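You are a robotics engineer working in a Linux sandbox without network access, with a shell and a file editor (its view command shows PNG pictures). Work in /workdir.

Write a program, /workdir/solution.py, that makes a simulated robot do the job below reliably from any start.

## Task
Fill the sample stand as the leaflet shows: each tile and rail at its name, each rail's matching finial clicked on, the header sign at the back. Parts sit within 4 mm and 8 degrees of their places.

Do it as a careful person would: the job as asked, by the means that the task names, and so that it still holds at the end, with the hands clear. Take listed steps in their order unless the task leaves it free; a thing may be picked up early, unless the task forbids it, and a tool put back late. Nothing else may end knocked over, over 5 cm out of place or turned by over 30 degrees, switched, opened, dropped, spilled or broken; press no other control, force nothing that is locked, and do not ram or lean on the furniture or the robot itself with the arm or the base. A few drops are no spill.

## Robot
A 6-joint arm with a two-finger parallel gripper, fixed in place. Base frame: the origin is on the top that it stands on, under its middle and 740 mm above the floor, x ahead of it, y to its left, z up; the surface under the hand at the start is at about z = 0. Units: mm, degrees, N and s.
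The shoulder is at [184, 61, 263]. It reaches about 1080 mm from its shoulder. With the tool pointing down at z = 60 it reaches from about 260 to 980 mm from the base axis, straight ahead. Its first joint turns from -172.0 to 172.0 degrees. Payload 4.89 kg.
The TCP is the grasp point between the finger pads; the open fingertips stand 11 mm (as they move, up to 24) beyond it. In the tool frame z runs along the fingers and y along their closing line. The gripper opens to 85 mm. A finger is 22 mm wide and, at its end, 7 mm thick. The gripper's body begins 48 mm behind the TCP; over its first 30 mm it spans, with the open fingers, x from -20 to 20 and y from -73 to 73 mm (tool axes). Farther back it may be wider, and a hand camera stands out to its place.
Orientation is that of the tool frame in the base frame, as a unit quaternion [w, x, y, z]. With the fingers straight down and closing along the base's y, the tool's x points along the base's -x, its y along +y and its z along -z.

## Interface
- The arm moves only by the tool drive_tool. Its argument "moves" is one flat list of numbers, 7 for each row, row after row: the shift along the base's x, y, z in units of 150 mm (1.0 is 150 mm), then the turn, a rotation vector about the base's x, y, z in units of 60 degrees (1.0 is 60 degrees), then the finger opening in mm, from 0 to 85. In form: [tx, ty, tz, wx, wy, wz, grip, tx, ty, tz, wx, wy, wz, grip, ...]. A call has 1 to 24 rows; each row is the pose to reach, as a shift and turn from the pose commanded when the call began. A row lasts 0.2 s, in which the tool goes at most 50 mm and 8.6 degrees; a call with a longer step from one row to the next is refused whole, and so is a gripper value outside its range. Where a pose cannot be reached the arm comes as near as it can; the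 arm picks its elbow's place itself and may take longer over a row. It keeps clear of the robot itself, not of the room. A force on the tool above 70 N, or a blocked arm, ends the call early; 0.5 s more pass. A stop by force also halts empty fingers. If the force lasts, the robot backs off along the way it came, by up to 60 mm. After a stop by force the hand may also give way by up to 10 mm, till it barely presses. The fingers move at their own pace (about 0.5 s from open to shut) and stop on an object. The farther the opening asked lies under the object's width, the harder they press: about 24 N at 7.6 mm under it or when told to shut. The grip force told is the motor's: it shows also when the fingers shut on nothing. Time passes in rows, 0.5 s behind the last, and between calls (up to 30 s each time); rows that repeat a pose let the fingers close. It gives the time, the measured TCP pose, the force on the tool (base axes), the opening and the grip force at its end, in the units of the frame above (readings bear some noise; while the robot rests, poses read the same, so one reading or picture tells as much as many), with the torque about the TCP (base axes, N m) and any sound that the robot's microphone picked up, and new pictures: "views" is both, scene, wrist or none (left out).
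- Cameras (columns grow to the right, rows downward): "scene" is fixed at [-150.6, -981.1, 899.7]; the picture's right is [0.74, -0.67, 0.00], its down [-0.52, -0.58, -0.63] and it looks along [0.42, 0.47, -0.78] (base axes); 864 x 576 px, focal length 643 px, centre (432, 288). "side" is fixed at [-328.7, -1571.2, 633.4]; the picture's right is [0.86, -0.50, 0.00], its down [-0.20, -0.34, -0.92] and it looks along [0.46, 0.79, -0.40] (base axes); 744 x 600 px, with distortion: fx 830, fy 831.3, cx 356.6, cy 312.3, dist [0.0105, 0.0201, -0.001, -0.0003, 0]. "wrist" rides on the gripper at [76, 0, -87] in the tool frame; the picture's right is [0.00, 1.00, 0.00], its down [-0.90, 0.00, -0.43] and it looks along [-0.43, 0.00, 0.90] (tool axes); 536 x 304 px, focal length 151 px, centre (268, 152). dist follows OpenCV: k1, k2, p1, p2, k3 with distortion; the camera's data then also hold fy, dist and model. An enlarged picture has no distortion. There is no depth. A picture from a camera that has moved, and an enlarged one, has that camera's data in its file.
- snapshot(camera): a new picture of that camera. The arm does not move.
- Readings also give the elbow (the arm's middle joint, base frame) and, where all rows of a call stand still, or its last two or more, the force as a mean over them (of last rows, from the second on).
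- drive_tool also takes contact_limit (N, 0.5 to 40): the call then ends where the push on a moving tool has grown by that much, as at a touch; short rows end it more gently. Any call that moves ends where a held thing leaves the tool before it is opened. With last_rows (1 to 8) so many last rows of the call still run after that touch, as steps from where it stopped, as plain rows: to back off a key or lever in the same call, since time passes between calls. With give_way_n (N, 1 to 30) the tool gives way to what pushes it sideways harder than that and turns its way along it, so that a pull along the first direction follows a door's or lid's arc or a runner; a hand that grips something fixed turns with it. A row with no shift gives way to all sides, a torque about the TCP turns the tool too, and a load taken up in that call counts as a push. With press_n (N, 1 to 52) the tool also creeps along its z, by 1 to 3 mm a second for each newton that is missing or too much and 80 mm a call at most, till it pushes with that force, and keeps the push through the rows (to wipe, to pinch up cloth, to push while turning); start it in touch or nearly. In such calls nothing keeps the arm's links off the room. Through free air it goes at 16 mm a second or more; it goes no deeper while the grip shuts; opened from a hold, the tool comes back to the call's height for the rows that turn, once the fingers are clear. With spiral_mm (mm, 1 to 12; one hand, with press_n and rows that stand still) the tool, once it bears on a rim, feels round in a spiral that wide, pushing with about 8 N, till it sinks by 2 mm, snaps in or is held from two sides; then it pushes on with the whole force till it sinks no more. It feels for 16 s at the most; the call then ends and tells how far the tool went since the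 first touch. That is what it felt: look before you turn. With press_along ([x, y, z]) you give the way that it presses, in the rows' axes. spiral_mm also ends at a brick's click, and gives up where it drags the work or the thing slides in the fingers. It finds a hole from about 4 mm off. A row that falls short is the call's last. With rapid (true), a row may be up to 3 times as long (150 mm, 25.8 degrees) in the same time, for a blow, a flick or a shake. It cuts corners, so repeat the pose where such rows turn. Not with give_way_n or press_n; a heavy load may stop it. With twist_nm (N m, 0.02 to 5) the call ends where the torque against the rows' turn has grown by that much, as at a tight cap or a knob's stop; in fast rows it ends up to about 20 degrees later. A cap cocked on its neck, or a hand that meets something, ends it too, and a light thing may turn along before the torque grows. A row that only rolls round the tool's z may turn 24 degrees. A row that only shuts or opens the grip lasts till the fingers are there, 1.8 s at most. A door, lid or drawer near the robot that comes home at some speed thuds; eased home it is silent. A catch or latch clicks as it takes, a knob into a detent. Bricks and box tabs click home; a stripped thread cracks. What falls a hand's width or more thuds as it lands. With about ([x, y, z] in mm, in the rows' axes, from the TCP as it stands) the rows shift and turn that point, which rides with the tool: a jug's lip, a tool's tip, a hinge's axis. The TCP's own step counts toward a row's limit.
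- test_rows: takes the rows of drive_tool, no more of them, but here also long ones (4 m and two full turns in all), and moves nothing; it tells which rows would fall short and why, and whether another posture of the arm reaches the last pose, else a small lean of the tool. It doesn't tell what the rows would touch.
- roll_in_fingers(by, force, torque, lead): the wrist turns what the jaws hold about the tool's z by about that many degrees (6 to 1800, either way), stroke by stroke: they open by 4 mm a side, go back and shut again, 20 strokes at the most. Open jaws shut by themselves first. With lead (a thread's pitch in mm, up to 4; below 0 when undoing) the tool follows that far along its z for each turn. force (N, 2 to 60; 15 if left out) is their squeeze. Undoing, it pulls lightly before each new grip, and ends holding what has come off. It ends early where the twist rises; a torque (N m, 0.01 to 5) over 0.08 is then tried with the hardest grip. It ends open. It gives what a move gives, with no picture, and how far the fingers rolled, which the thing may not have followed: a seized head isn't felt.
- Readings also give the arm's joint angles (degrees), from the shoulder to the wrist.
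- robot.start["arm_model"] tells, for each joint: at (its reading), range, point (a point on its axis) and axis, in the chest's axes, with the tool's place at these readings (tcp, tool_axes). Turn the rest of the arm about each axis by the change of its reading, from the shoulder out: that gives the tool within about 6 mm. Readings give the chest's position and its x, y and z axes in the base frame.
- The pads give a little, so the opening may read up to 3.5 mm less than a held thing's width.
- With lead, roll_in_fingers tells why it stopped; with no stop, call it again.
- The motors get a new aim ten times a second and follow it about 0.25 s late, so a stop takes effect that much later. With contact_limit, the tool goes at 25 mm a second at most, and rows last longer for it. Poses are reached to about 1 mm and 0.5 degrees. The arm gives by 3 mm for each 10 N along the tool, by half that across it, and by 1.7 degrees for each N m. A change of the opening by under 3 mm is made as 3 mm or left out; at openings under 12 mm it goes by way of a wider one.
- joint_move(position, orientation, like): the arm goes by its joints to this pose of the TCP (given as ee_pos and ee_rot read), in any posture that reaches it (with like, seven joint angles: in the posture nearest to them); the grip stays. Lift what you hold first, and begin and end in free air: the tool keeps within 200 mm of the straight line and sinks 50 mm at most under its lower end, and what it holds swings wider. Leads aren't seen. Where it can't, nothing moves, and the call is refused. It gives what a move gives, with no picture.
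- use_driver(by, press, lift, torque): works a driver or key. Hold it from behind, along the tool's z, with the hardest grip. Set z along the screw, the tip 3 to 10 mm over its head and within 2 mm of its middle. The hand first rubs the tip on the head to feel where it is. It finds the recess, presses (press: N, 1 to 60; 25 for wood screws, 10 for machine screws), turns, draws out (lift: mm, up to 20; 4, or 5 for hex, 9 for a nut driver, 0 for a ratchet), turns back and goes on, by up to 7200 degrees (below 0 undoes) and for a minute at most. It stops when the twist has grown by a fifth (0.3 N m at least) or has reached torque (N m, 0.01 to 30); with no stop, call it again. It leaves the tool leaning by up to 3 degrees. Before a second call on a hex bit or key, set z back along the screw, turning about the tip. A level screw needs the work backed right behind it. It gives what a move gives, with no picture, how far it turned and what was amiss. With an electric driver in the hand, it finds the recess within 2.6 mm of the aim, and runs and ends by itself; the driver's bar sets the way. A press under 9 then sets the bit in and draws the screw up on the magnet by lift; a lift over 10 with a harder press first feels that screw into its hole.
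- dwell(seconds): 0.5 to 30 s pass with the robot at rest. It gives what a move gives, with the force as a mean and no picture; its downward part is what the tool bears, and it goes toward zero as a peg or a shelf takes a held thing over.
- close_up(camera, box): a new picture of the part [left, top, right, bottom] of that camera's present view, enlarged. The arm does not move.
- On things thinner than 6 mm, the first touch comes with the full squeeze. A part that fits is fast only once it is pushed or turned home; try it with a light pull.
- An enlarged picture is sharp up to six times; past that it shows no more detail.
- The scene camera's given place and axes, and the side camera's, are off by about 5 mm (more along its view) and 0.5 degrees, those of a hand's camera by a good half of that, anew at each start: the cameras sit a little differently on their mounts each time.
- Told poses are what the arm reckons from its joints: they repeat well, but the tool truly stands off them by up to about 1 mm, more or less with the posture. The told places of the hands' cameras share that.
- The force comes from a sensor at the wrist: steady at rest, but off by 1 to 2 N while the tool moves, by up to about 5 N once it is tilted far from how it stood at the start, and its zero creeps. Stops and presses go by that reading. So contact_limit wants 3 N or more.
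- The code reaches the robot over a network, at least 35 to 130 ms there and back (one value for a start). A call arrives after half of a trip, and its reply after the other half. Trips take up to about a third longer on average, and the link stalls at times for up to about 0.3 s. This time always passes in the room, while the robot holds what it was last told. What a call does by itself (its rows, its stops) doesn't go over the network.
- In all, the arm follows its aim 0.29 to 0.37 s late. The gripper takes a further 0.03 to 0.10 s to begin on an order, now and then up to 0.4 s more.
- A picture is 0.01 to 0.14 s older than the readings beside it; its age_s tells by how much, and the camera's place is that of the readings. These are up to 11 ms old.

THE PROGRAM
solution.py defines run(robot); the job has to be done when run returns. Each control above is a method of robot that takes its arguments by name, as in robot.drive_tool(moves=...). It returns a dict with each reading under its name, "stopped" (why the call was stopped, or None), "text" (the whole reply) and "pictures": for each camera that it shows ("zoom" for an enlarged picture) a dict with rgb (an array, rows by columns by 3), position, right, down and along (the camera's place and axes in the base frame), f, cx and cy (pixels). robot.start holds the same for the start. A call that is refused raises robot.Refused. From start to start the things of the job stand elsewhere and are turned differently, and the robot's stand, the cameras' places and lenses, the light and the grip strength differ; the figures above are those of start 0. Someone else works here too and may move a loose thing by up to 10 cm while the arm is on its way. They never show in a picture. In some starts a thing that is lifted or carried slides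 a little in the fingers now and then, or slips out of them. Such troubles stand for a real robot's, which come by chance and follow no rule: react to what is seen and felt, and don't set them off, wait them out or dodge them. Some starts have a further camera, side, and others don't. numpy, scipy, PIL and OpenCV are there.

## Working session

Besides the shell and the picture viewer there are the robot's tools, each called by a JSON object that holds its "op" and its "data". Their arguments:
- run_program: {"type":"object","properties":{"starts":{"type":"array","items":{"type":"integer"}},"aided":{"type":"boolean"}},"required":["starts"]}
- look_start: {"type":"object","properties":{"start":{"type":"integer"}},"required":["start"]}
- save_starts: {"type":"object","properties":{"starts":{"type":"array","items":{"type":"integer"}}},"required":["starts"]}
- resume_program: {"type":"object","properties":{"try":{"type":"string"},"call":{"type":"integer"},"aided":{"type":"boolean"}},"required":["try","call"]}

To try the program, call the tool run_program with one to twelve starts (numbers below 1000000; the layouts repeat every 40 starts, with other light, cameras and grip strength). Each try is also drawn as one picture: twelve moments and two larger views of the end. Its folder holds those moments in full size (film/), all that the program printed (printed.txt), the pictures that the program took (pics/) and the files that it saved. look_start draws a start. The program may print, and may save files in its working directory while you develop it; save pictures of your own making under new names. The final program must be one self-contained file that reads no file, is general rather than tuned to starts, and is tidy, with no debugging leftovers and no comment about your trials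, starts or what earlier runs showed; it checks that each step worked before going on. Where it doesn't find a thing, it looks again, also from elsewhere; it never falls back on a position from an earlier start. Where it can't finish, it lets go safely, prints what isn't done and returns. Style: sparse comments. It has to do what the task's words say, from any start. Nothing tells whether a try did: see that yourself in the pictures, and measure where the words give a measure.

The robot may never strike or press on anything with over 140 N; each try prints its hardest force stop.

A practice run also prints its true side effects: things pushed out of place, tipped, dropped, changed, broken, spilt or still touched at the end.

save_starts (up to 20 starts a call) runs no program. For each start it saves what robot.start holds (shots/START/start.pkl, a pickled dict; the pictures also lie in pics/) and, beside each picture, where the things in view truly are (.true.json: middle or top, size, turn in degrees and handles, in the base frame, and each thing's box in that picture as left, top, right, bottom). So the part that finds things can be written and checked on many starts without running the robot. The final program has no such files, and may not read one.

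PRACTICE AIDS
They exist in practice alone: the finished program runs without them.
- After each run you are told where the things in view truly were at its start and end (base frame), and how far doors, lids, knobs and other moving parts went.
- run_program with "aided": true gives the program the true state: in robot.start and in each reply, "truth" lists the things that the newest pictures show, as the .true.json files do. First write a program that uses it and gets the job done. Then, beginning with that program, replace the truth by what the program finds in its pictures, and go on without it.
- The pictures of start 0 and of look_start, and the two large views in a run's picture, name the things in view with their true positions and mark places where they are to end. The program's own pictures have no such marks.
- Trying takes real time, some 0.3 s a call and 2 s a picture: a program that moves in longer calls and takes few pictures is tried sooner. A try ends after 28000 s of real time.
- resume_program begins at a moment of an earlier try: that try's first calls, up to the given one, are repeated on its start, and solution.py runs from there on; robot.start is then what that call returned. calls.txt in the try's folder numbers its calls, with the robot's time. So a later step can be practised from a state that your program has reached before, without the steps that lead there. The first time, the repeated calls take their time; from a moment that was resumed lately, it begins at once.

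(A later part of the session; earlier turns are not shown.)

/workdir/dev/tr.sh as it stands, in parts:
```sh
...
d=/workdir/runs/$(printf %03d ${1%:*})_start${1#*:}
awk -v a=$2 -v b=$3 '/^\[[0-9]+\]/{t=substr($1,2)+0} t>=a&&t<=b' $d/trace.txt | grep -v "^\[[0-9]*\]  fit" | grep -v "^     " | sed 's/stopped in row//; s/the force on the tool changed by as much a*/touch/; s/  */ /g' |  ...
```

{"op": "run_program", "data": {"starts": [50,51,52,55,56,57,59,60,61,62,63,64], "aided": true}}

```text
start 50: the program ran to its end; ended at 2838 s after 1443 calls; force stops 0; side effects: none; picture: runs/019_start50/film.png
truly, at the start (base frame, mm): sample stand middle [308.0, -483.0, 45.0], turned -89.0 degrees; blue enamel tile middle [305.0, -223.0, 47.0], turned -90.0 degrees; red enamel tile middle [365.0, -127.0, 47.0], turned -90.0 degrees; cream enamel tile middle [245.0, -223.0, 47.0], turned -90.0 degrees; green enamel tile middle [245.0, -127.0, 47.0], turned -90.0 degrees; black enamel tile middle [365.0, -223.0, 47.0], turned -90.0 degrees; yellow enamel tile middle [305.0, -127.0, 47.0], turned -90.0 degrees; header sign middle [420.0, -175.0, 49.0], turned -90.0 degrees; brass rail sample middle [370.0, -770.0, 56.0], turned -90.0 degrees; copper rail sample middle [370.0, -825.0, 56.0], turned -90.0 degrees; nickel rail sample middle [370.0, -715.0, 56.0], turned -90.0 degrees; brass finial middle [275.0, -825.0, 25.0], turned 90.0 degrees; copper finial middle [169.0, -727.0, 16.0], turned 164.0 degrees; nickel finial middle [275.0, -770.0, 25.0], turned 90.0 degrees; tile board middle [320.0, -175.0, 14.0], turned -90.0 degrees
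truly, at the end (base frame, mm): sample stand middle [308.0, -483.0, 45.0], turned -89.0 degrees; blue enamel tile middle [256.0, -359.0, 46.0], turned -90.0 degrees; red enamel tile middle [256.0, -429.0, 46.0], turned -89.0 degrees; cream enamel tile middle [257.0, -499.0, 46.0], turned -89.0 degrees; green enamel tile middle [311.0, -359.0, 70.0], turned -89.0 degrees; black enamel tile middle [311.0, -429.0, 70.0], turned -88.0 degrees; yellow enamel tile middle [312.0, -498.0, 70.0], turned -89.0 degrees; header sign middle [367.0, -428.0, 112.0], turned -89.0 degrees; brass rail sample middle [255.0, -599.0, 55.0], turned -90.0 degrees; copper rail sample middle [309.0, -598.0, 55.0], turned -89.0 degrees; nickel rail sample middle [363.0, -598.0, 55.0], turned -89.0 degrees; brass finial middle [255.0, -599.0, 106.0], turned 88.0 degrees; copper finial middle [309.0, -598.0, 106.0], turned -179.0 degrees; nickel finial middle [302.0, -661.0, 15.0], turned -74.0 degrees; tile board middle [320.0, -175.0, 14.0], turned -90.0 degrees; rail board middle [320.0, -770.0, 15.0], turned -90.0 degrees
nickel finial: it slipped out of the fingers
nickel finial: there is no way to take it
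nickel finial: there is no way to take it
nickel finial: there is no way to take it
nickel finial: it is not to be found
copper finial: it slipped out of the fingers
nickel finial: it is not to be found
nickel finial: there is no way to take it
nickel finial: it is not to be found
Not in place: nickel finial
[2838] END real 2566 cpu 842

start 51: the program ran to its end; ended at 617 s after 373 calls; force stops 0; side effects: none; picture: runs/019_start51/film.png
truly, at the start (base frame, mm): sample stand middle [522.0, -319.0, 45.0], turned -176.0 degrees; blue enamel tile middle [774.0, -308.0, 47.0], turned 179.0 degrees; red enamel tile middle [868.0, -371.0, 47.0], turned 179.0 degrees; cream enamel tile middle [775.0, -248.0, 47.0], turned 179.0 degrees; green enamel tile middle [871.0, -251.0, 47.0], turned 179.0 degrees; black enamel tile middle [772.0, -368.0, 47.0], turned 179.0 degrees; yellow enamel tile middle [869.0, -311.0, 47.0], turned 179.0 degrees; header sign middle [819.0, -425.0, 49.0], turned 179.0 degrees; brass rail sample middle [230.0, -370.0, 56.0], turned -180.0 degrees; copper rail sample middle [175.0, -370.0, 56.0], turned -180.0 degrees; nickel rail sample middle [285.0, -370.0, 56.0], turned -180.0 degrees; brass finial middle [203.0, -273.0, 25.0], turned -59.0 degrees; copper finial middle [328.0, -162.0, 16.0], turned 21.0 degrees; nickel finial middle [263.0, -152.0, 16.0], turned 167.0 degrees; tile board middle [821.0, -325.0, 14.0], turned 179.0 degrees; rail board middle [230.0, -320.0, 15.0], turned 180.0 degrees
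truly, at the end (base frame, mm): sample stand middle [522.0, -319.0, 45.0], turned -176.0 degrees; blue enamel tile middle [644.0, -260.0, 46.0], turned -177.0 degrees; red enamel tile middle [574.0, -265.0, 46.0], turned -177.0 degrees; cream enamel tile middle [504.0, -269.0, 46.0], turned -176.0 degrees; green enamel tile middle [647.0, -315.0, 70.0], turned -177.0 degrees; black enamel tile middle [577.0, -319.0, 70.0], turned -177.0 degrees; yellow enamel tile middle [507.0, -324.0, 70.0], turned -176.0 degrees; header sign middle [581.0, -375.0, 112.0], turned -177.0 degrees; brass rail sample middle [404.0, -272.0, 55.0], turned -177.0 degrees; copper rail sample middle [408.0, -326.0, 55.0], turned -177.0 degrees; nickel rail sample middle [411.0, -380.0, 55.0], turned -176.0 degrees; brass finial middle [404.0, -272.0, 106.0], turned -33.0 degrees; copper finial middle [408.0, -326.0, 106.0], turned 22.0 degrees; nickel finial middle [411.0, -380.0, 106.0], turned -169.0 degrees; tile board middle [821.0, -325.0, 14.0], turned 179.0 degrees; rail board middle [230.0, -320.0, 15.0], turned -180.0 degrees
The stand is filled.
[617] END real 925 cpu 136

start 52: the program ran to its end; ended at 734 s after 435 calls; force stops 0; side effects: none; picture: runs/019_start52/film.png
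truly, at the start (base frame, mm): sample stand middle [314.0, -479.0, 45.0], turned -92.0 degrees; blue enamel tile middle [305.0, -223.0, 47.0], turned -90.0 degrees; red enamel tile middle [365.0, -127.0, 47.0], turned -90.0 degrees; cream enamel tile middle [245.0, -223.0, 47.0], turned -90.0 degrees; green enamel tile middle [245.0, -127.0, 47.0], turned -90.0 degrees; black enamel tile middle [365.0, -223.0, 47.0], turned -90.0 degrees; yellow enamel tile middle [305.0, -127.0, 47.0], turned -90.0 degrees; header sign middle [420.0, -175.0, 49.0], turned -90.0 degrees; brass rail sample middle [370.0, -770.0, 56.0], turned -90.0 degrees; copper rail sample middle [370.0, -825.0, 56.0], turned -90.0 degrees; nickel rail sample middle [370.0, -715.0, 56.0], turned -90.0 degrees; brass finial middle [300.0, -848.0, 25.0], turned 95.0 degrees; copper finial middle [111.0, -701.0, 16.0], turned 60.0 degrees; nickel finial middle [275.0, -770.0, 25.0], turned 90.0 degrees
truly, at the end (base frame, mm): sample stand middle [314.0, -479.0, 45.0], turned -92.0 degrees; blue enamel tile middle [268.0, -353.0, 46.0], turned -91.0 degrees; red enamel tile middle [265.0, -423.0, 46.0], turned -92.0 degrees; cream enamel tile middle [263.0, -492.0, 46.0], turned -92.0 degrees; green enamel tile middle [322.0, -355.0, 70.0], turned -91.0 degrees; black enamel tile middle [320.0, -425.0, 70.0], turned -91.0 degrees; yellow enamel tile middle [318.0, -495.0, 70.0], turned -92.0 degrees; header sign middle [376.0, -426.0, 112.0], turned -92.0 degrees; brass rail sample middle [257.0, -592.0, 55.0], turned -92.0 degrees; copper rail sample middle [310.0, -594.0, 55.0], turned -92.0 degrees; nickel rail sample middle [364.0, -596.0, 55.0], turned -91.0 degrees; brass finial middle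 [257.0, -592.0, 106.0], turned 104.0 degrees; copper finial middle [310.0, -594.0, 106.0], turned 74.0 degrees; nickel finial middle [364.0, -596.0, 106.0], turned 19.0 degrees; tile board middle [320.0, -175.0, 14.0], turned -90.0 degrees; rail board middle [320.0, -770.0, 15.0], turned -90.0 degrees
yellow tile: it slipped out of the fingers
blue tile: it slipped out of the fingers
The stand is filled.
[734] END real 1018 cpu 155

start 55: the program ran to its end; ended at 678 s after 402 calls; force stops 0; side effects: none; picture: runs/019_start55/film.png
truly, at the start (base frame, mm): sample stand middle [518.0, -306.0, 45.0], turned 178.0 degrees; blue enamel tile middle [777.0, -305.0, 47.0], turned 180.0 degrees; red enamel tile middle [873.0, -365.0, 47.0], turned 180.0 degrees; cream enamel tile middle [777.0, -245.0, 47.0], turned 180.0 degrees; green enamel tile middle [873.0, -245.0, 47.0], turned 180.0 degrees; black enamel tile middle [777.0, -365.0, 47.0], turned 180.0 degrees; yellow enamel tile middle [873.0, -305.0, 47.0], turned 180.0 degrees; header sign middle [825.0, -420.0, 49.0], turned 180.0 degrees; brass rail sample middle [216.0, -382.0, 56.0], turned -175.0 degrees; copper rail sample middle [161.0, -386.0, 56.0], turned -175.0 degrees; nickel rail sample middle [270.0, -377.0, 56.0], turned -175.0 degrees; brass finial middle [153.0, -291.0, 25.0], turned 5.0 degrees; copper finial middle [327.0, -151.0, 16.0], turned -109.0 degrees; nickel finial middle [259.0, -173.0, 16.0], turned -69.0 degrees
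truly, at the end (base frame, mm): sample stand middle [518.0, -306.0, 45.0], turned 178.0 degrees; blue enamel tile middle [645.0, -259.0, 46.0], turned 178.0 degrees; red enamel tile middle [575.0, -257.0, 46.0], turned 178.0 degrees; cream enamel tile middle [505.0, -255.0, 46.0], turned 178.0 degrees; green enamel tile middle [644.0, -314.0, 70.0], turned 178.0 degrees; black enamel tile middle [573.0, -312.0, 70.0], turned 178.0 degrees; yellow enamel tile middle [503.0, -310.0, 70.0], turned 178.0 degrees; header sign middle [572.0, -367.0, 112.0], turned 178.0 degrees; brass rail sample middle [405.0, -248.0, 55.0], turned 177.0 degrees; copper rail sample middle [403.0, -302.0, 55.0], turned 179.0 degrees; nickel rail sample middle [402.0, -356.0, 55.0], turned 179.0 degrees; brass finial middle [405.0, -248.0, 106.0], turned 62.0 degrees; copper finial middle [403.0, -302.0, 106.0], turned -116.0 degrees; nickel finial middle [402.0, -356.0, 106.0], turned -53.0 degrees; tile board middle [825.0, -321.0, 14.0], turned 180.0 degrees; rail board middle [212.0, -332.0, 15.0], turned -175.0 degrees
header sign: it slipped out of the fingers
The stand is filled.
[678] END real 955 cpu 141

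start 56: the program ran to its end; ended at 2667 s after 1315 calls; force stops 0; side effects: none; picture: runs/019_start56/film.png
truly, at the start (base frame, mm): sample stand middle [300.0, -480.0, 45.0], turned -90.0 degrees; blue enamel tile middle [305.0, -223.0, 47.0], turned -90.0 degrees; red enamel tile middle [365.0, -127.0, 47.0], turned -90.0 degrees; cream enamel tile middle [245.0, -223.0, 47.0], turned -90.0 degrees; green enamel tile middle [245.0, -127.0, 47.0], turned -90.0 degrees; black enamel tile middle [365.0, -223.0, 47.0], turned -90.0 degrees; yellow enamel tile middle [305.0, -127.0, 47.0], turned -90.0 degrees; header sign middle [420.0, -175.0, 49.0], turned -90.0 degrees; brass rail sample middle [370.0, -770.0, 56.0], turned -90.0 degrees; copper rail sample middle [370.0, -825.0, 56.0], turned -90.0 degrees; nickel rail sample middle [370.0, -715.0, 56.0], turned -90.0 degrees; brass finial middle [281.0, -936.0, 16.0], turned 0.0 degrees; copper finial middle [177.0, -734.0, 16.0], turned 137.0 degrees; nickel finial middle [275.0, -770.0, 25.0], turned 90.0 degrees
truly, at the end (base frame, mm): sample stand middle [300.0, -480.0, 45.0], turned -90.0 degrees; blue enamel tile middle [249.0, -355.0, 46.0], turned -90.0 degrees; red enamel tile middle [249.0, -425.0, 46.0], turned -90.0 degrees; cream enamel tile middle [250.0, -495.0, 46.0], turned -90.0 degrees; green enamel tile middle [304.0, -355.0, 70.0], turned -90.0 degrees; black enamel tile middle [305.0, -425.0, 70.0], turned -90.0 degrees; yellow enamel tile middle [304.0, -494.0, 70.0], turned -90.0 degrees; header sign middle [360.0, -425.0, 112.0], turned -90.0 degrees; brass rail sample middle [246.0, -594.0, 55.0], turned -90.0 degrees; copper rail sample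 middle [300.0, -595.0, 55.0], turned -90.0 degrees; nickel rail sample middle [354.0, -595.0, 55.0], turned -90.0 degrees; brass finial middle [401.0, -506.0, 13.0], turned -161.0 degrees; copper finial middle [300.0, -595.0, 106.0], turned 149.0 degrees; nickel finial middle [354.0, -595.0, 106.0], turned 106.0 degrees; tile board middle [320.0, -175.0, 14.0], turned -90.0 degrees; rail board middle [320.0, -770.0, 15.0], turned -90.0 degrees
brass finial: it slipped out of the fingers
brass finial: it slipped out of the fingers
brass finial: it slipped out of the fingers
brass finial: the fingers did not get hold of it
brass finial: it is not where it was
brass finial: it is not where it was
Not in place: brass finial
[2667] END real 2297 cpu 643

start 57: the program ran to its end; ended at 2043 s after 1155 calls; force stops 0; side effects: none; picture: runs/019_start57/film.png
truly, at the start (base frame, mm): sample stand middle [518.0, -217.0, 45.0], turned 175.0 degrees; blue enamel tile middle [777.0, -205.0, 47.0], turned 180.0 degrees; red enamel tile middle [873.0, -265.0, 47.0], turned 180.0 degrees; cream enamel tile middle [777.0, -145.0, 47.0], turned 180.0 degrees; green enamel tile middle [873.0, -145.0, 47.0], turned 180.0 degrees; black enamel tile middle [777.0, -265.0, 47.0], turned 180.0 degrees; yellow enamel tile middle [873.0, -205.0, 47.0], turned 180.0 degrees; header sign middle [825.0, -320.0, 49.0], turned 180.0 degrees; brass rail sample middle [230.0, -270.0, 56.0], turned -180.0 degrees; copper rail sample middle [175.0, -270.0, 56.0], turned -180.0 degrees; nickel rail sample middle [285.0, -270.0, 56.0], turned -180.0 degrees; brass finial middle [91.0, -297.0, 16.0], turned 88.0 degrees; copper finial middle [343.0, -25.0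, 16.0], turned -144.0 degrees; nickel finial middle [230.0, -175.0, 25.0], turned 0.0 degrees; stand leaflet middle [284.0, -450.0, 133.0], turned 174.0 degrees; tile board middle [825.0, -220.0, 14.0], turned 180.0 degrees
truly, at the end (base frame, mm): sample stand middle [518.0, -217.0, 45.0], turned 175.0 degrees; blue enamel tile middle [647.0, -177.0, 46.0], turned 176.0 degrees; red enamel tile middle [577.0, -170.0, 46.0], turned 175.0 degrees; cream enamel tile middle [508.0, -165.0, 46.0], turned 175.0 degrees; green enamel tile middle [643.0, -231.0, 70.0], turned 175.0 degrees; black enamel tile middle [573.0, -226.0, 70.0], turned 175.0 degrees; yellow enamel tile middle [503.0, -220.0, 70.0], turned 176.0 degrees; header sign middle [568.0, -282.0, 112.0], turned 175.0 degrees; brass rail sample middle [408.0, -153.0, 55.0], turned 174.0 degrees; copper rail sample middle [404.0, -208.0, 55.0], turned 176.0 degrees; nickel rail sample middle [399.0, -261.0, 55.0], turned 177.0 degrees; brass finial middle [408.0, -153.0, 106.0], turned 87.0 degrees; copper finial middle [600.0, 23.0, 14.0], turned -158.0 degrees; nickel finial middle [399.0, -261.0, 106.0], turned 13.0 degrees; stand leaflet middle [284.0, -450.0, 133.0], turned 174.0 degrees; rail board middle [230.0, -220.0, 15.0], turned 180.0 degrees
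copper finial: it slipped out of the fingers
Not in place: copper finial
[2043] END real 1900 cpu 450

start 59: the program ran to its end; ended at 1040 s after 652 calls; force stops 0; side effects: none; picture: runs/019_start59/film.png
truly, at the start (base frame, mm): sample stand middle [527.0, -311.0, 45.0], turned -180.0 degrees; blue enamel tile middle [777.0, -305.0, 47.0], turned 180.0 degrees; red enamel tile middle [873.0, -365.0, 47.0], turned 180.0 degrees; cream enamel tile middle [777.0, -245.0, 47.0], turned 180.0 degrees; green enamel tile middle [873.0, -245.0, 47.0], turned 180.0 degrees; black enamel tile middle [777.0, -365.0, 47.0], turned 180.0 degrees; yellow enamel tile middle [873.0, -305.0, 47.0], turned 180.0 degrees; header sign middle [825.0, -420.0, 49.0], turned 180.0 degrees; brass rail sample middle [230.0, -370.0, 56.0], turned -180.0 degrees; copper rail sample middle [175.0, -370.0, 56.0], turned -180.0 degrees; nickel rail sample middle [285.0, -370.0, 56.0], turned -180.0 degrees; brass finial middle [175.0, -275.0, 25.0], turned 0.0 degrees; copper finial middle [321.0, -246.0, 25.0], turned 127.0 degrees; nickel finial middle [325.0, -159.0, 16.0], turned 11.0 degrees
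truly, at the end (base frame, mm): sample stand middle [527.0, -311.0, 45.0], turned -180.0 degrees; blue enamel tile middle [651.0, -259.0, 46.0], turned -180.0 degrees; red enamel tile middle [581.0, -259.0, 46.0], turned -180.0 degrees; cream enamel tile middle [511.0, -259.0, 46.0], turned -180.0 degrees; green enamel tile middle [652.0, -314.0, 70.0], turned -179.0 degrees; black enamel tile middle [582.0, -314.0, 70.0], turned -179.0 degrees; yellow enamel tile middle [512.0, -314.0, 70.0], turned -180.0 degrees; header sign middle [583.0, -371.0, 112.0], turned -180.0 degrees; brass rail sample middle [412.0, -257.0, 55.0], turned -180.0 degrees; copper rail sample middle [412.0, -311.0, 55.0], turned -180.0 degrees; nickel rail sample middle [412.0, -365.0, 55.0], turned -180.0 degrees; brass finial middle [412.0, -257.0, 106.0], turned 13.0 degrees; copper finial middle [412.0, -311.0, 106.0], turned 134.0 degrees; nickel finial middle [412.0, -365.0, 106.0], turned 3.0 degrees; tile board middle [825.0, -320.0, 14.0], turned -180.0 degrees; rail board middle [230.0, -320.0, 15.0], turned -180.0 degrees
The stand is filled.
[1040] END real 1309 cpu 230

start 60: the program ran to its end; ended at 1262 s after 748 calls; force stops 0; side effects: none; picture: runs/019_start60/film.png
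truly, at the start (base frame, mm): sample stand middle [527.0, -322.0, 45.0], turned -178.0 degrees; blue enamel tile middle [777.0, -305.0, 47.0], turned 180.0 degrees; red enamel tile middle [873.0, -365.0, 47.0], turned 180.0 degrees; cream enamel tile middle [777.0, -245.0, 47.0], turned 180.0 degrees; green enamel tile middle [873.0, -245.0, 47.0], turned 180.0 degrees; black enamel tile middle [777.0, -365.0, 47.0], turned 180.0 degrees; yellow enamel tile middle [873.0, -305.0, 47.0], turned 180.0 degrees; header sign middle [825.0, -420.0, 49.0], turned 180.0 degrees; brass rail sample middle [210.0, -381.0, 56.0], turned -176.0 degrees; copper rail sample middle [155.0, -385.0, 56.0], turned -176.0 degrees; nickel rail sample middle [265.0, -376.0, 56.0], turned -176.0 degrees; brass finial middle [119.0, -286.0, 25.0], turned 114.0 degrees; copper finial middle [293.0, -242.0, 25.0], turned -12.0 degrees; nickel finial middle [312.0, -99.0, 16.0], turned 9.0 degrees; rail board middle [206.0, -331.0, 15.0], turned -176.0 degrees; stand leaflet middle [252.0, -564.0, 133.0], turned 177.0 degrees
truly, at the end (base frame, mm): sample stand middle [527.0, -322.0, 45.0], turned -178.0 degrees; blue enamel tile middle [651.0, -267.0, 46.0], turned -179.0 degrees; red enamel tile middle [580.0, -269.0, 46.0], turned -179.0 degrees; cream enamel tile middle [511.0, -271.0, 46.0], turned -178.0 degrees; green enamel tile middle [651.0, -322.0, 70.0], turned -179.0 degrees; black enamel tile middle [582.0, -324.0, 70.0], turned -179.0 degrees; yellow enamel tile middle [512.0, -326.0, 70.0], turned -178.0 degrees; header sign middle [584.0, -380.0, 112.0], turned -178.0 degrees; brass rail sample middle [410.0, -271.0, 55.0], turned -179.0 degrees; copper rail sample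 middle [412.0, -325.0, 55.0], turned -179.0 degrees; nickel rail sample middle [413.0, -379.0, 55.0], turned -179.0 degrees; brass finial middle [410.0, -271.0, 106.0], turned 127.0 degrees; copper finial middle [412.0, -325.0, 106.0], turned -7.0 degrees; nickel finial middle [413.0, -379.0, 106.0], turned -11.0 degrees; tile board middle [825.0, -320.0, 14.0], turned -180.0 degrees; rail board middle [206.0, -331.0, 15.0], turned -176.0 degrees
brass finial: it slipped out of the fingers
brass finial: it slipped out of the fingers
brass finial: it slipped out of the fingers
The stand is filled.
[1262] END real 1455 cpu 281

start 61: the program ran to its end; ended at 933 s after 527 calls; force stops 0; side effects: none; picture: runs/019_start61/film.png
truly, at the start (base frame, mm): sample stand middle [319.0, -473.0, 45.0], turned -93.0 degrees; blue enamel tile middle [305.0, -223.0, 47.0], turned -90.0 degrees; red enamel tile middle [365.0, -127.0, 47.0], turned -90.0 degrees; cream enamel tile middle [245.0, -223.0, 47.0], turned -90.0 degrees; green enamel tile middle [245.0, -127.0, 47.0], turned -90.0 degrees; black enamel tile middle [365.0, -223.0, 47.0], turned -90.0 degrees; yellow enamel tile middle [305.0, -127.0, 47.0], turned -90.0 degrees; header sign middle [420.0, -175.0, 49.0], turned -90.0 degrees; brass rail sample middle [376.0, -767.0, 56.0], turned -92.0 degrees; copper rail sample middle [374.0, -822.0, 56.0], turned -92.0 degrees; nickel rail sample middle [377.0, -712.0, 56.0], turned -92.0 degrees; brass finial middle [279.0, -820.0, 25.0], turned 88.0 degrees; copper finial middle [174.0, -720.0, 16.0], turned -55.0 degrees; nickel finial middle [117.0, -691.0, 16.0], turned -70.0 degrees; tile board middle [320.0, -175.0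, 14.0], turned -90.0 degrees
truly, at the end (base frame, mm): sample stand middle [319.0, -473.0, 45.0], turned -93.0 degrees; blue enamel tile middle [275.0, -346.0, 46.0], turned -93.0 degrees; red enamel tile middle [271.0, -415.0, 46.0], turned -92.0 degrees; cream enamel tile middle [267.0, -485.0, 46.0], turned -93.0 degrees; green enamel tile middle [330.0, -349.0, 70.0], turned -93.0 degrees; black enamel tile middle [326.0, -418.0, 70.0], turned -93.0 degrees; yellow enamel tile middle [322.0, -488.0, 70.0], turned -93.0 degrees; header sign middle [382.0, -422.0, 112.0], turned -93.0 degrees; brass rail sample middle [259.0, -584.0, 55.0], turned -92.0 degrees; copper rail sample middle [313.0, -587.0, 55.0], turned -93.0 degrees; nickel rail sample middle [367.0, -590.0, 55.0], turned -37.0 degrees; brass finial middle [259.0, -584.0, 106.0], turned 84.0 degrees; copper finial middle [313.0, -587.0, 106.0], turned -40.0 degrees; nickel finial middle [367.0, -590.0, 106.0], turned -53.0 degrees; rail board middle [326.0, -766.0, 15.0], turned -92.0 degrees; stand leaflet middle [565.0, -725.0, 133.0], turned -90.0 degrees
nickel rail: it slipped out of the fingers
copper finial: it is not where it was
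brass finial: it slipped out of the fingers
The stand is filled.
[933] END real 1273 cpu 232

start 62: the program ran to its end; ended at 578 s after 362 calls; force stops 0; side effects: none; picture: runs/019_start62/film.png
truly, at the start (base frame, mm): sample stand middle [320.0, -482.0, 45.0], turned -91.0 degrees; blue enamel tile middle [309.0, -227.0, 47.0], turned -89.0 degrees; red enamel tile middle [367.0, -130.0, 47.0], turned -89.0 degrees; cream enamel tile middle [249.0, -228.0, 47.0], turned -89.0 degrees; green enamel tile middle [247.0, -132.0, 47.0], turned -89.0 degrees; black enamel tile middle [369.0, -226.0, 47.0], turned -89.0 degrees; yellow enamel tile middle [307.0, -131.0, 47.0], turned -89.0 degrees; header sign middle [423.0, -177.0, 49.0], turned -89.0 degrees; brass rail sample middle [370.0, -770.0, 56.0], turned -90.0 degrees; copper rail sample middle [370.0, -825.0, 56.0], turned -90.0 degrees; nickel rail sample middle [370.0, -715.0, 56.0], turned -90.0 degrees; brass finial middle [285.0, -939.0, 16.0], turned 152.0 degrees; copper finial middle [131.0, -663.0, 16.0], turned 139.0 degrees; nickel finial middle [275.0, -770.0, 25.0], turned 90.0 degrees; stand leaflet middle [547.0, -754.0, 133.0], turned -94.0 degrees; rail board middle [320.0, -770.0, 15.0], turned -90.0 degrees
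truly, at the end (base frame, mm): sample stand middle [320.0, -482.0, 45.0], turned -91.0 degrees; blue enamel tile middle [270.0, -356.0, 46.0], turned -91.0 degrees; red enamel tile middle [269.0, -426.0, 46.0], turned -90.0 degrees; cream enamel tile middle [268.0, -496.0, 46.0], turned -91.0 degrees; green enamel tile middle [326.0, -357.0, 70.0], turned -90.0 degrees; black enamel tile middle [325.0, -427.0, 70.0], turned -90.0 degrees; yellow enamel tile middle [324.0, -497.0, 70.0], turned -91.0 degrees; header sign middle [380.0, -427.0, 112.0], turned -91.0 degrees; brass rail sample middle [264.0, -596.0, 55.0], turned -91.0 degrees; copper rail sample middle [318.0, -596.0, 55.0], turned -91.0 degrees; nickel rail sample middle [372.0, -597.0, 55.0], turned -91.0 degrees; brass finial middle [264.0, -596.0, 106.0], turned 137.0 degrees; copper finial middle [318.0, -596.0, 106.0], turned 155.0 degrees; nickel finial middle [372.0, -597.0, 106.0], turned 96.0 degrees; tile board middle [323.0, -178.0, 14.0], turned -89.0 degrees; rail board middle [320.0, -770.0, 15.0], turned -90.0 degrees
The stand is filled.
[578] END real 870 cpu 125

start 63: the program ran to its end; ended at 617 s after 373 calls; force stops 0; side effects: none; picture: runs/019_start63/film.png
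truly, at the start (base frame, mm): sample stand middle [520.0, -300.0, 45.0], turned -180.0 degrees; blue enamel tile middle [777.0, -305.0, 47.0], turned 180.0 degrees; red enamel tile middle [873.0, -365.0, 47.0], turned 180.0 degrees; cream enamel tile middle [777.0, -245.0, 47.0], turned 180.0 degrees; green enamel tile middle [873.0, -245.0, 47.0], turned 180.0 degrees; black enamel tile middle [777.0, -365.0, 47.0], turned 180.0 degrees; yellow enamel tile middle [873.0, -305.0, 47.0], turned 180.0 degrees; header sign middle [825.0, -420.0, 49.0], turned 180.0 degrees; brass rail sample middle [215.0, -378.0, 56.0], turned 176.0 degrees; copper rail sample middle [160.0, -374.0, 56.0], turned 176.0 degrees; nickel rail sample middle [270.0, -381.0, 56.0], turned 176.0 degrees; brass finial middle [166.0, -279.0, 25.0], turned -4.0 degrees; copper finial middle [315.0, -261.0, 25.0], turned -130.0 degrees; nickel finial middle [355.0, -120.0, 16.0], turned 62.0 degrees
truly, at the end (base frame, mm): sample stand middle [520.0, -300.0, 45.0], turned -180.0 degrees; blue enamel tile middle [645.0, -249.0, 46.0], turned -180.0 degrees; red enamel tile middle [575.0, -249.0, 46.0], turned 180.0 degrees; cream enamel tile middle [505.0, -249.0, 46.0], turned 180.0 degrees; green enamel tile middle [645.0, -304.0, 70.0], turned 180.0 degrees; black enamel tile middle [575.0, -304.0, 70.0], turned 180.0 degrees; yellow enamel tile middle [505.0, -304.0, 70.0], turned 180.0 degrees; header sign middle [576.0, -362.0, 112.0], turned -180.0 degrees; brass rail sample middle [405.0, -246.0, 55.0], turned -180.0 degrees; copper rail sample middle [405.0, -300.0, 55.0], turned 180.0 degrees; nickel rail sample middle [405.0, -354.0, 55.0], turned 179.0 degrees; brass finial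 middle [405.0, -246.0, 106.0], turned 37.0 degrees; copper finial middle [405.0, -300.0, 106.0], turned -128.0 degrees; nickel finial middle [405.0, -354.0, 106.0], turned 47.0 degrees; tile board middle [825.0, -320.0, 14.0], turned -180.0 degrees; rail board middle [218.0, -328.0, 15.0], turned 176.0 degrees
The stand is filled.
[617] END real 934 cpu 135

start 64: the program ran to its end; ended at 776 s after 465 calls; force stops 0; side effects: none; picture: runs/019_start64/film.png
truly, at the start (base frame, mm): sample stand middle [304.0, -479.0, 45.0], turned -89.0 degrees; blue enamel tile middle [323.0, -225.0, 47.0], turned -89.0 degrees; red enamel tile middle [381.0, -128.0, 47.0], turned -89.0 degrees; cream enamel tile middle [263.0, -227.0, 47.0], turned -89.0 degrees; green enamel tile middle [261.0, -131.0, 47.0], turned -89.0 degrees; black enamel tile middle [383.0, -224.0, 47.0], turned -89.0 degrees; yellow enamel tile middle [321.0, -129.0, 47.0], turned -89.0 degrees; header sign middle [437.0, -175.0, 49.0], turned -89.0 degrees; brass rail sample middle [370.0, -770.0, 56.0], turned -90.0 degrees; copper rail sample middle [370.0, -825.0, 56.0], turned -90.0 degrees; nickel rail sample middle [370.0, -715.0, 56.0], turned -90.0 degrees; brass finial middle [275.0, -825.0, 25.0], turned 90.0 degrees; copper finial middle [239.0, -713.0, 25.0], turned -36.0 degrees; nickel finial middle [133.0, -697.0, 16.0], turned 86.0 degrees; stand leaflet middle [549.0, -733.0, 133.0], turned -89.0 degrees; rail board middle [320.0, -770.0, 15.0], turned -90.0 degrees
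truly, at the end (base frame, mm): sample stand middle [304.0, -479.0, 45.0], turned -89.0 degrees; blue enamel tile middle [252.0, -355.0, 46.0], turned -90.0 degrees; red enamel tile middle [252.0, -425.0, 46.0], turned -89.0 degrees; cream enamel tile middle [253.0, -494.0, 46.0], turned -90.0 degrees; green enamel tile middle [307.0, -354.0, 70.0], turned -88.0 degrees; black enamel tile middle [307.0, -424.0, 70.0], turned -89.0 degrees; yellow enamel tile middle [308.0, -494.0, 70.0], turned -89.0 degrees; header sign middle [363.0, -423.0, 112.0], turned -89.0 degrees; brass rail sample middle [251.0, -594.0, 55.0], turned -89.0 degrees; copper rail sample middle [305.0, -594.0, 55.0], turned -89.0 degrees; nickel rail sample middle [359.0, -593.0, 55.0], turned -89.0 degrees; brass finial middle [251.0, -594.0, 106.0], turned 82.0 degrees; copper finial middle [305.0, -594.0, 106.0], turned -29.0 degrees; nickel finial middle [359.0, -593.0, 106.0], turned 102.0 degrees; rail board middle [320.0, -770.0, 15.0], turned -90.0 degrees; stand leaflet middle [549.0, -733.0, 133.0], turned -89.0 degrees
The stand is filled.
[776] END real 1113 cpu 182
```

```bash
cd /workdir; f(){ n=$(grep -n "$2" runs/019_start$1/trace.txt | head -1 | cut -d: -f1); tail -n +$((n-${4:-5})) runs/019_start$1/trace.txt | grep -v "^\[[0-9]*\]  fit" | grep -v "^     " | sed 's/stopped in row//; s/the force on the tool changed by as much a*/touch/; s/  */ /g' | cut -c1-190 | head -$3; }; echo 57; f 57 "copper finial: it slipped" 50; echo; echo 60; f 60 "brass finial: it slipped" 36
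```

```text
57
[1837] examine copper finial 1.97 194 merit 1.1 sup 0.87 [638.7 23.38 12.72] [-0.74 -0. -0.67] TRUE [641.0, 23.0, 14.0] yaw 124.0 tilt 132
[1837] plan copper finial to table width (27.0, 41.0) tcp in part [-9.65 -0. 8.85] [0.71 0. 0.71] lean [-0.02 2.99 0. ] roll -11 room 2.2
[1858] fetched copper finial o 25.8
[1860] stop: 6: the held thing left the tool; the commande [625.1 37.2 110. ] F [ 0.5 0.9 -0.9] o 0.0
copper finial: it slipped out of the fingers
[1883] scan copper finial 199 [624.5 37.2 0. ] 110 TRUE [635.0, 13.0, 14.0] yaw -161.0 tilt 132 
[1912] examine copper finial 1.95 202 merit 1.14 sup 0.81 [633.22 13.29 12.73] [-0.74 0.08 -0.67] TRUE [635.0, 13.0, 14.0] yaw -161.0 tilt 132
[1912] plan copper finial to table width (27.0, 41.0) tcp in part [-9.65 -0. 8.85] [0.71 0. 0.71] lean [ 0.35 3.18 -0. ] roll -6 room 2.1
[1934] fetched copper finial o 25.8
[1942] stop: 9: touch [438.8 103.2 26.9] F [0.7 1.4 1.3] o 25.8
[1944] laid down copper finial [438.83 103.2 13.26] [-0.71 0. -0.71]
[1967] examine copper finial 2.01 207 merit 1.14 sup 0.87 [439.19 103.68 12.7 ] [-0.74 -0.01 -0.67] TRUE [441.0, 104.0, 14.0] yaw -157.0 tilt 132
[1967] plan copper finial to table width (27.0, 41.0) tcp in part [-9.65 -0. 8.85] [0.71 0. 0.71] lean [-0.05 2.94 0. ] roll -5 room 2.1
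[1995] fetched copper finial o 25.8
[2002] stop: 9: touch [598.6 22.8 26.7] F [0.7 0.6 0.5] o 25.8
[2004] laid down copper finial [598.63 22.83 13.06] [-0.71 0. -0.71]
[2018] sits brass finial brass rail True [-0.63 -0.29 0. ] yaw -0.0 up [0.06 0.1 ] 1.00 TRUE [408.0, -153.0, 106.0] yaw 87.0 tilt 0
[2041] sits nickel finial nickel rail True [-0.6 -0.34 0. ] yaw 0.0 up [-0.02 0.26] 1.00 TRUE [399.0, -261.0, 106.0] yaw 13.0 tilt 0
[2041] sits copper rail stand True [-0.17 -0.06 0. ] yaw -0.0 up [0.17 0.39] 1.00 TRUE [404.0, -208.0, 55.0] yaw 176.0 tilt 0
[2041] sits blue tile stand True [0.13 0. 0. ] yaw -0.0 up [-0.45 0.78] 1.00 TRUE [647.0, -177.0, 46.0] yaw 176.0 tilt 0
[2041] sits red tile stand True [-0.03 -0.02 0. ] yaw 0.0 up [ 0.27 -0.06] 1.00 TRUE [577.0, -170.0, 46.0] yaw 175.0 tilt 0
[2041] sits cream tile stand True [-0.06 -0.04 0. ] yaw 0.1 up [-0.43 0.35] 1.00 TRUE [508.0, -165.0, 46.0] yaw 175.0 tilt 0
[2041] sits green tile stand True [ 0.07 -0.01 0. ] yaw -0.2 up [0.21 0.25] 1.00 TRUE [643.0, -231.0, 70.0] yaw 175.0 tilt 0
[2041] sits black tile stand True [-0.19 0.07 0. ] yaw -0.1 up [-0.27 0.45] 1.00 TRUE [573.0, -226.0, 70.0] yaw 175.0 tilt 0
[2041] sits yellow tile stand True [0.17 0.16 0. ] yaw 0.1 up [0.03 0.61] 1.00 TRUE [503.0, -220.0, 70.0] yaw 176.0 tilt 0
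[2041] sits header sign stand True [0.02 0.3 0. ] yaw -0.6 up [-0.17 -0.4 ] 1.00 TRUE [568.0, -282.0, 112.0] yaw 175.0 tilt 0
Not in place: copper finial
[2043] END real 1900 cpu 450

60
[580] examine brass finial 1.96 85 merit 1.12 sup 0.84 [ 119.12 -285.58 27.41] [-0.01 0.01 1. ] TRUE [119.0, -286.0, 25.0] yaw 114.0 tilt 0
[580] plan brass finial to brass rail width (27.0, 41.0) tcp in part [-0. 0. 32.14] [ 0. 0. -1.] lean [-0.44 -0.49 0. ] roll -5 room 8.2
[604] fetched brass finial o 26.9
[605] stop: 5: the held thing left the tool; the commande [ 152.6 -275.3 112.9] F [ 0.2 1. -0.2] o 0.0
brass finial: it slipped out of the fingers
[633] scan brass finial 89 [ 152.62 -275.4 0. ] 110 TRUE [46.0, -300.0, 14.0] yaw 149.0 tilt 132 
[661] examine brass finial 1.98 92 merit 1.14 sup 0.84 [ 47.63 -299.82 12.17] [ 0.66 0.34 -0.67] TRUE [46.0, -300.0, 14.0] yaw 149.0 tilt 132
[661] plan brass finial to table width (27.0, 41.0) tcp in part [-17.27 -4.63 8.18] [0.84 0.22 0.5 ] lean [ 6.52 15.88 -0. ] roll 59 room 2.8
[686] fetched brass finial o 26.9
[697] stop: 9: touch [567.2 -81.8 34.4] F [ 0.8 1.5 -0.6] o 26.9
[699] laid down brass finial [567.23 -81.85 13.76] [-0.75 0.43 -0.5 ]
[720] examine brass finial 1.9 97 merit 1.14 sup 0.75 [564.93 -79.65 12.29] [-0.67 0.33 -0.66] TRUE [567.0, -80.0, 14.0] yaw -74.0 tilt 132
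[720] plan brass finial to table width (27.0, 41.0) tcp in part [-9.65 -0. 8.85] [0.71 0. 0.71] lean [ 1.47 3. -0. ] roll 2 room 1.7
[744] fetched brass finial o 26.9
[748] stop: 13: the held thing left the tool; the command [567. 38.1 91.9] F [-0.1 0.9 -0.6] o 0.0
brass finial: it slipped out of the fingers
[772] scan brass finial 102 [566.92 38.02 0. ] 110 TRUE [718.0, -31.0, 14.0] yaw -60.0 tilt 132 
[800] scan brass finial 105 [566.92 38.02 0. ] 240 TRUE [718.0, -31.0, 14.0] yaw -60.0 tilt 132 
[828] examine brass finial 1.99 108 merit 1.2 sup 0.8 [719.76 -31.98 12.01] [ 0.66 -0.34 -0.67] TRUE [718.0, -31.0, 14.0] yaw -60.0 tilt 132
[828] plan brass finial to table width (27.0, 41.0) tcp in part [-9.65 0. 8.85] [0.71 0. 0.71] lean [-1.36 -2.65 0. ] roll 13 room 1.5
[855] fetched brass finial o 26.9
[862] stop: 9: touch [566.7 -81.8 26.2] F [ 0.4 0.3 -0.2] o 26.9
[864] laid down brass finial [566.73 -81.78 12.56] [ 0.61 -0.35 -0.71]
[885] examine brass finial 2.03 113 merit 1.18 sup 0.85 [567.29 -80.76 12.49] [ 0.59 -0.45 -0.67] TRUE [566.0, -79.0, 14.0] yaw -56.0 tilt 132
[885] plan brass finial to table width (27.0, 41.0) tcp in part [-9.65 0. 8.85] [0.71 0. 0.71] lean [-1.91 -2.48 0. ] roll 14 room 1.9
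[910] fetched brass finial o 26.0
[918] stop: 9: touch [567. 38.5 26.9] F [ 0.8 1.2 -0.1] o 26.0
[920] laid down brass finial [567.03 38.47 13.26] [ 0.71 -0. -0.71]
[943] examine brass finial 1.94 118 merit 1.11 sup 0.83 [572.85 26.57 12.04] [ 0.39 0.63 -0.67] TRUE [572.0, 25.0, 14.0] yaw -39.0 tilt 132
[943] plan brass finial to table width (27.0, 41.0) tcp in part [-9.65 0. 8.85] [0.71 0. 0.71] lean [ 2.48 -1.51 0. ] roll -72 room 1.5
[965] fetched brass finial o 26.5
[974] stop: 9: touch [ 567.6 -121.9 26.8] F [1. 1.2 0.9] o 26.0
[976] laid down brass finial [ 567.6 -121.9 13.16] [ 0.61 -0.35 -0.71]
[1002] examine brass finial 1.99 123 merit 1.12 sup 0.87 [ 567.06 -122.08 12.41] [ 0.65 -0.36 -0.67] TRUE [565.0, -121.0, 14.0] yaw -129.0 tilt 132
[1002] plan brass finial to table width (27.0, 41.0) tcp in part [-9.65 0. 8.85] [0.71 0. 0.71] lean [-1.53 -2.75 0. ] roll 1 room 1.8
[1027] fetched brass finial o 26.0
```

```bash
cd /workdir; f(){ n=$(grep -n "$2" runs/019_start$1/trace.txt | head -1 | cut -d: -f1); tail -n +$((n-${4:-5})) runs/019_start$1/trace.txt | grep -v "^\[[0-9]*\]  fit" | grep -v "^     " | sed 's/stopped in row//; s/the force on the tool changed by as much a*/touch/; s/  */ /g' | cut -c1-190 | head -$3; }; echo 56; f 56 "brass finial: it slipped" 62; echo; echo 50; f 50 "nickel finial: it slipped" 22
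```

```text
56
[556] examine brass finial 2.05 81 merit 1.21 sup 0.84 [ 280.98 -936.57 18.79] [0.01 0.01 1. ] TRUE [281.0, -936.0, 16.0] yaw 0.0 tilt 0
[556] plan brass finial to brass rail width (27.0, 41.0) tcp in part [-0. -3.53 31.68] [ 0. 0.26 -0.97] lean [-15.24 -2.2 0. ] roll -4 room 6.1
[575] fetched brass finial o 26.5
[577] stop: 6: the held thing left the tool; the commande [ 249.7 -877.7 105.1] F [-0.1 0.5 0.9] o 0.0
brass finial: it slipped out of the fingers
[600] scan brass finial 85 [ 250.13 -881.28 0. ] 110 TRUE [200.0, -891.0, 14.0] yaw -119.0 tilt 90 
[627] examine brass finial 1.64 88 merit 1.06 sup 0.58 [ 202.7 -892.47 13.94] [ 0.87 -0.49 -0. ] TRUE [200.0, -891.0, 14.0] yaw -119.0 tilt 90
[627] plan brass finial to table width (27.0, 34.0) tcp in part [-13.64 0. 18.5 ] [1. 0. 0.] lean [ 0.14 0.25 -0. ] roll -60 room 3.9
[648] fetched brass finial o 26.5
[662] stop: 9: touch [ 500. -440.6 28. ] F [0.5 0.1 0.8] o 26.5
[664] laid down brass finial [ 499.98 -440.61 14.36] [ 0.5 0.87 -0. ]
[689] examine brass finial 1.91 93 merit 1.14 sup 0.77 [ 501.84 -440.85 13.97] [ 0.5 0.87 -0.01] TRUE [500.0, -443.0, 14.0] yaw -30.0 tilt 90
[689] plan brass finial to table width (27.0, 41.0) tcp in part [-13.64 0. 18.5 ] [ 1. -0. -0.] lean [-0.48 0.28 0. ] roll 63 room 3.9
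[715] fetched brass finial o 26.0
[721] stop: 8: the held thing left the tool; the commande [ 497.8 -443.8 199.3] F [ 0.2 -0.3 0. ] o 0.0
[721] HEARD thud, thud F [ 0.2 -0.3 0. ]
brass finial: it slipped out of the fingers
[749] scan brass finial 98 [ 497.78 -443.87 0. ] 110 TRUE [458.0, -546.0, 14.0] yaw 156.0 tilt 132 
[776] examine brass finial 1.88 101 merit 1.13 sup 0.75 [ 459.65 -545.61 12.87] [ 0.73 0.18 -0.66] TRUE [458.0, -546.0, 14.0] yaw 156.0 tilt 132
[776] plan brass finial to table width (27.0, 34.0) tcp in part [-9.65 0. 8.85] [0.71 0. 0.71] lean [ 0.79 -3.27 0. ] roll -80 room 1.6
[804] fetched brass finial o 26.9
[819] stop: 9: touch [ 59.7 -680.3 27. ] F [ 0.9 -0.7 0.5] o 26.9
[821] laid down brass finial [ 59.72 -680.32 13.36] [ 0.01 -0.71 -0.71]
[848] examine brass finial 1.93 106 merit 1.13 sup 0.8 [ 57.09 -679.6 12.74] [ 0.17 -0.73 -0.66] TRUE [57.0, -678.0, 14.0] yaw 46.0 tilt 131
[848] plan brass finial to table width (27.0, 41.0) tcp in part [-9.65 0. 8.85] [0.71 0. 0.71] lean [-3.63 -0.83 0. ] roll -25 room 2.0
[869] fetched brass finial o 26.0
[885] stop: 9: touch [ 499.4 -441.1 26.7] F [0.4 0.1 0.4] o 26.0
[888] laid down brass finial [ 499.39 -441.08 13.06] [ 0.35 0.61 -0.71]
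[912] examine brass finial 1.95 111 merit 1.18 sup 0.77 [ 499.76 -441.53 12.87] [ 0.37 0.64 -0.67] TRUE [499.0, -443.0, 14.0] yaw -176.0 tilt 132
[912] plan brass finial to table width (27.0, 41.0) tcp in part [-9.65 -0. 8.85] [0.71 0. 0.71] lean [ 2.23 -1.27 0. ] roll 61 room 2.4
[933] fetched brass finial o 26.0
[949] stop: 9: touch [ -20.5 -640.6 27. ] F [ 0.6 -0.1 0.9] o 26.0
[952] laid down brass finial [ -20.49 -640.56 13.36] [ 0.35 0.61 -0.71]
[981] examine brass finial 1.96 116 merit 1.17 sup 0.79 [ -20.68 -641.47 12.99] [ 0.36 0.64 -0.67] TRUE [-22.0, -643.0, 14.0] yaw -176.0 tilt 132
[981] plan brass finial to table width (27.0, 41.0) tcp in part [-9.65 -0. 8.85] [0.71 0. 0.71] lean [ 2.33 -1.32 0. ] roll 10 room 2.5
[1000] fetched brass finial o 26.0
[1008] stop: 9: touch [ 100. -681. 26.5] F [0.7 0.1 0.6] o 26.0
[1011] laid down brass finial [ 100. -681.04 12.86] [ 0. 0.71 -0.71]
[1037] examine brass finial 1.92 121 merit 1.15 sup 0.77 [ 99.89 -681.12 12.87] [-0.01 0.74 -0.67] TRUE [100.0, -683.0, 14.0] yaw -147.0 tilt 132
[1037] plan brass finial to table width (27.0, 41.0) tcp in part [-9.65 -0. 8.85] [0.71 0. 0.71] lean [ 2.87 0.03 -0. ] roll -8 room 2.3
[1058] fetched brass finial o 26.0
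[1073] stop: 9: touch [ 499.8 -440.3 27.3] F [1.2 0.5 0.4] o 26.0
[1075] laid down brass finial [ 499.84 -440.3 13.66] [ 0. 0.71 -0.71]
[1092] sits copper finial copper rail True [ 0.45 -0.4 0. ] yaw 0.0 up [ 0.6 -0.39] 1.00 TRUE [300.0, -595.0, 106.0] yaw 149.0 tilt 0
[1092] sits nickel finial nickel rail True [0.2 0.27 0. ] yaw -0.0 up [0.25 0.22] 1.00 TRUE [354.0, -595.0, 106.0] yaw 106.0 tilt 0
[1092] sits brass rail stand True [-0.27 -0.13 0. ] yaw 0.0 up [-0.28 0.58] 1.00 TRUE [246.0, -594.0, 55.0] yaw -90.0 tilt 0
[1092] sits blue tile stand True [0.14 0.08 0. ] yaw -0.1 up [-0.27 0.71] 1.00 TRUE [249.0, -355.0, 46.0] yaw -90.0 tilt 0
[1092] sits red tile stand True [ 0.04 -0.08 0. ] yaw -0.0 up [-0.75 0.58] 1.00 TRUE [249.0, -425.0, 46.0] yaw -90.0 tilt 0
[1092] sits cream tile stand True [0.19 0.22 0. ] yaw -0.0 up [0.04 0.4 ] 1.00 TRUE [250.0, -495.0, 46.0] yaw -90.0 tilt 0
[1092] sits green tile stand True [0.28 0.01 0. ] yaw -0.2 up [0.33 0.79] 1.00 TRUE [304.0, -355.0, 70.0] yaw -90.0 tilt 0
[1092] sits black tile stand True [-0.1 0.09 0. ] yaw -0.0 up [0.55 0.24] 1.00 TRUE [305.0, -425.0, 70.0] yaw -90.0 tilt 0
[1092] sits yellow tile stand True [-0.21 0.17 0. ] yaw 0.1 up [-0.38 -0.48] 1.00 TRUE [304.0, -494.0, 70.0] yaw -90.0 tilt 0
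[1092] sits header sign stand True [0.19 0.27 0. ] yaw -0.4 up [-0.15 0.38] 1.00 TRUE [360.0, -425.0, 112.0] yaw -90.0 tilt 0
[1115] examine brass finial 1.82 128 merit 1.11 sup 0.7 [ 499.85 -440.5 12.72] [-0. 0.74 -0.67] TRUE [500.0, -442.0, 14.0] yaw -147.0 tilt 132
[1115] plan brass finial to table width (27.0, 41.0) tcp in part [-9.65 -0. 8.85] [0.71 0. 0.71] lean [ 2.77 0.01 -0. ] roll 32 room 2.2
[1135] fetched brass finial o 26.0
[1151] stop: 9: touch [ -20.1 -640.4 27.2] F [ 0.9 -0.1 0.7] o 26.0
[1153] laid down brass finial [ -20.11 -640.38 13.56] [ 0.35 0.61 -0.71]
[1182] examine brass finial 2.01 133 merit 1.2 sup 0.8 [ -20.34 -640.52 12.92] [ 0.37 0.64 -0.67] TRUE [-21.0, -642.0, 14.0] yaw -177.0 tilt 132
[1182] plan brass finial to table width (27.0, 41.0) tcp in part [-9.65 -0. 8.85] [0.71 0. 0.71] lean [ 2.36 -1.35 0. ] roll 10 room 2.4
[1202] fetched brass finial o 26.0
[1210] stop: 9: touch [ 100. -680.9 27.4] F [0.5 0.6 0.6] o 26.0

50
[418] plan nickel finial to nickel rail width (27.0, 41.0) tcp in part [-0. -0. 32.14] [ 0. 0. -1.] lean [ 0.34 -0.32 0. ] roll 2 room 9.0
[439] fetched nickel finial o 26.9
[442] stop: 9: the held thing left the tool; the commande [ 327. -669.2 146.1] F [-0.2 0.3 0.3] o 0.0
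[442] HEARD thud F [-0.2 0.3 0.3]
nickel finial: it slipped out of the fingers
[473] sits nickel finial nickel rail False TRUE [302.0, -661.0, 15.0] yaw -74.0 tilt 135
[500] scan nickel finial 76 [ 327. -669.24 0. ] 110 TRUE [302.0, -661.0, 15.0] yaw -74.0 tilt 135 
[529] examine nickel finial 1.48 79 merit 0.73 sup 0.75 [ 300.21 -661.46 13.39] [-0.68 -0.12 -0.72] TRUE [302.0, -661.0, 15.0] yaw -74.0 tilt 135
nickel finial: there is no way to take it
[590] sits nickel finial nickel rail False TRUE [302.0, -661.0, 15.0] yaw -74.0 tilt 135
[617] scan nickel finial 86 [ 300.21 -661.46 0. ] 110 TRUE [302.0, -661.0, 15.0] yaw -74.0 tilt 135 
[646] examine nickel finial 1.52 89 merit 0.73 sup 0.8 [ 300.23 -661.55 13.54] [-0.68 -0.13 -0.72] TRUE [302.0, -661.0, 15.0] yaw -74.0 tilt 135
nickel finial: there is no way to take it
[707] sits nickel finial nickel rail False TRUE [302.0, -661.0, 15.0] yaw -74.0 tilt 135
[734] scan nickel finial 96 [ 300.23 -661.55 0. ] 110 TRUE [302.0, -661.0, 15.0] yaw -74.0 tilt 135 
[762] scan nickel finial 99 [ 300.23 -661.55 0. ] 240 TRUE [302.0, -661.0, 15.0] yaw -74.0 tilt 135 
[792] examine nickel finial 0.0 102 merit 0.53 sup 0.41 [ 303.79 -428.32 58.23] [ 0.96 0. -0.26] TRUE [302.0, -661.0, 15.0] yaw -74.0 tilt 135
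[828] examine nickel finial 0.0 105 merit 0.2 sup 0.39 [ 241.9 -426.73 36.83] [-0. -0. 1.] TRUE [302.0, -661.0, 15.0] yaw -74.0 tilt 135
[863] examine nickel finial 1.57 108 merit 0.77 sup 0.8 [ 300.23 -661.7 13.38] [-0.68 -0.13 -0.72] TRUE [302.0, -661.0, 15.0] yaw -74.0 tilt 135
nickel finial: there is no way to take it
[924] sits nickel finial nickel rail False TRUE [302.0, -661.0, 15.0] yaw -74.0 tilt 135
[950] scan nickel finial 115 [ 300.23 -661.7 0. ] 110 TRUE [302.0, -661.0, 15.0] yaw -74.0 tilt 135 
```

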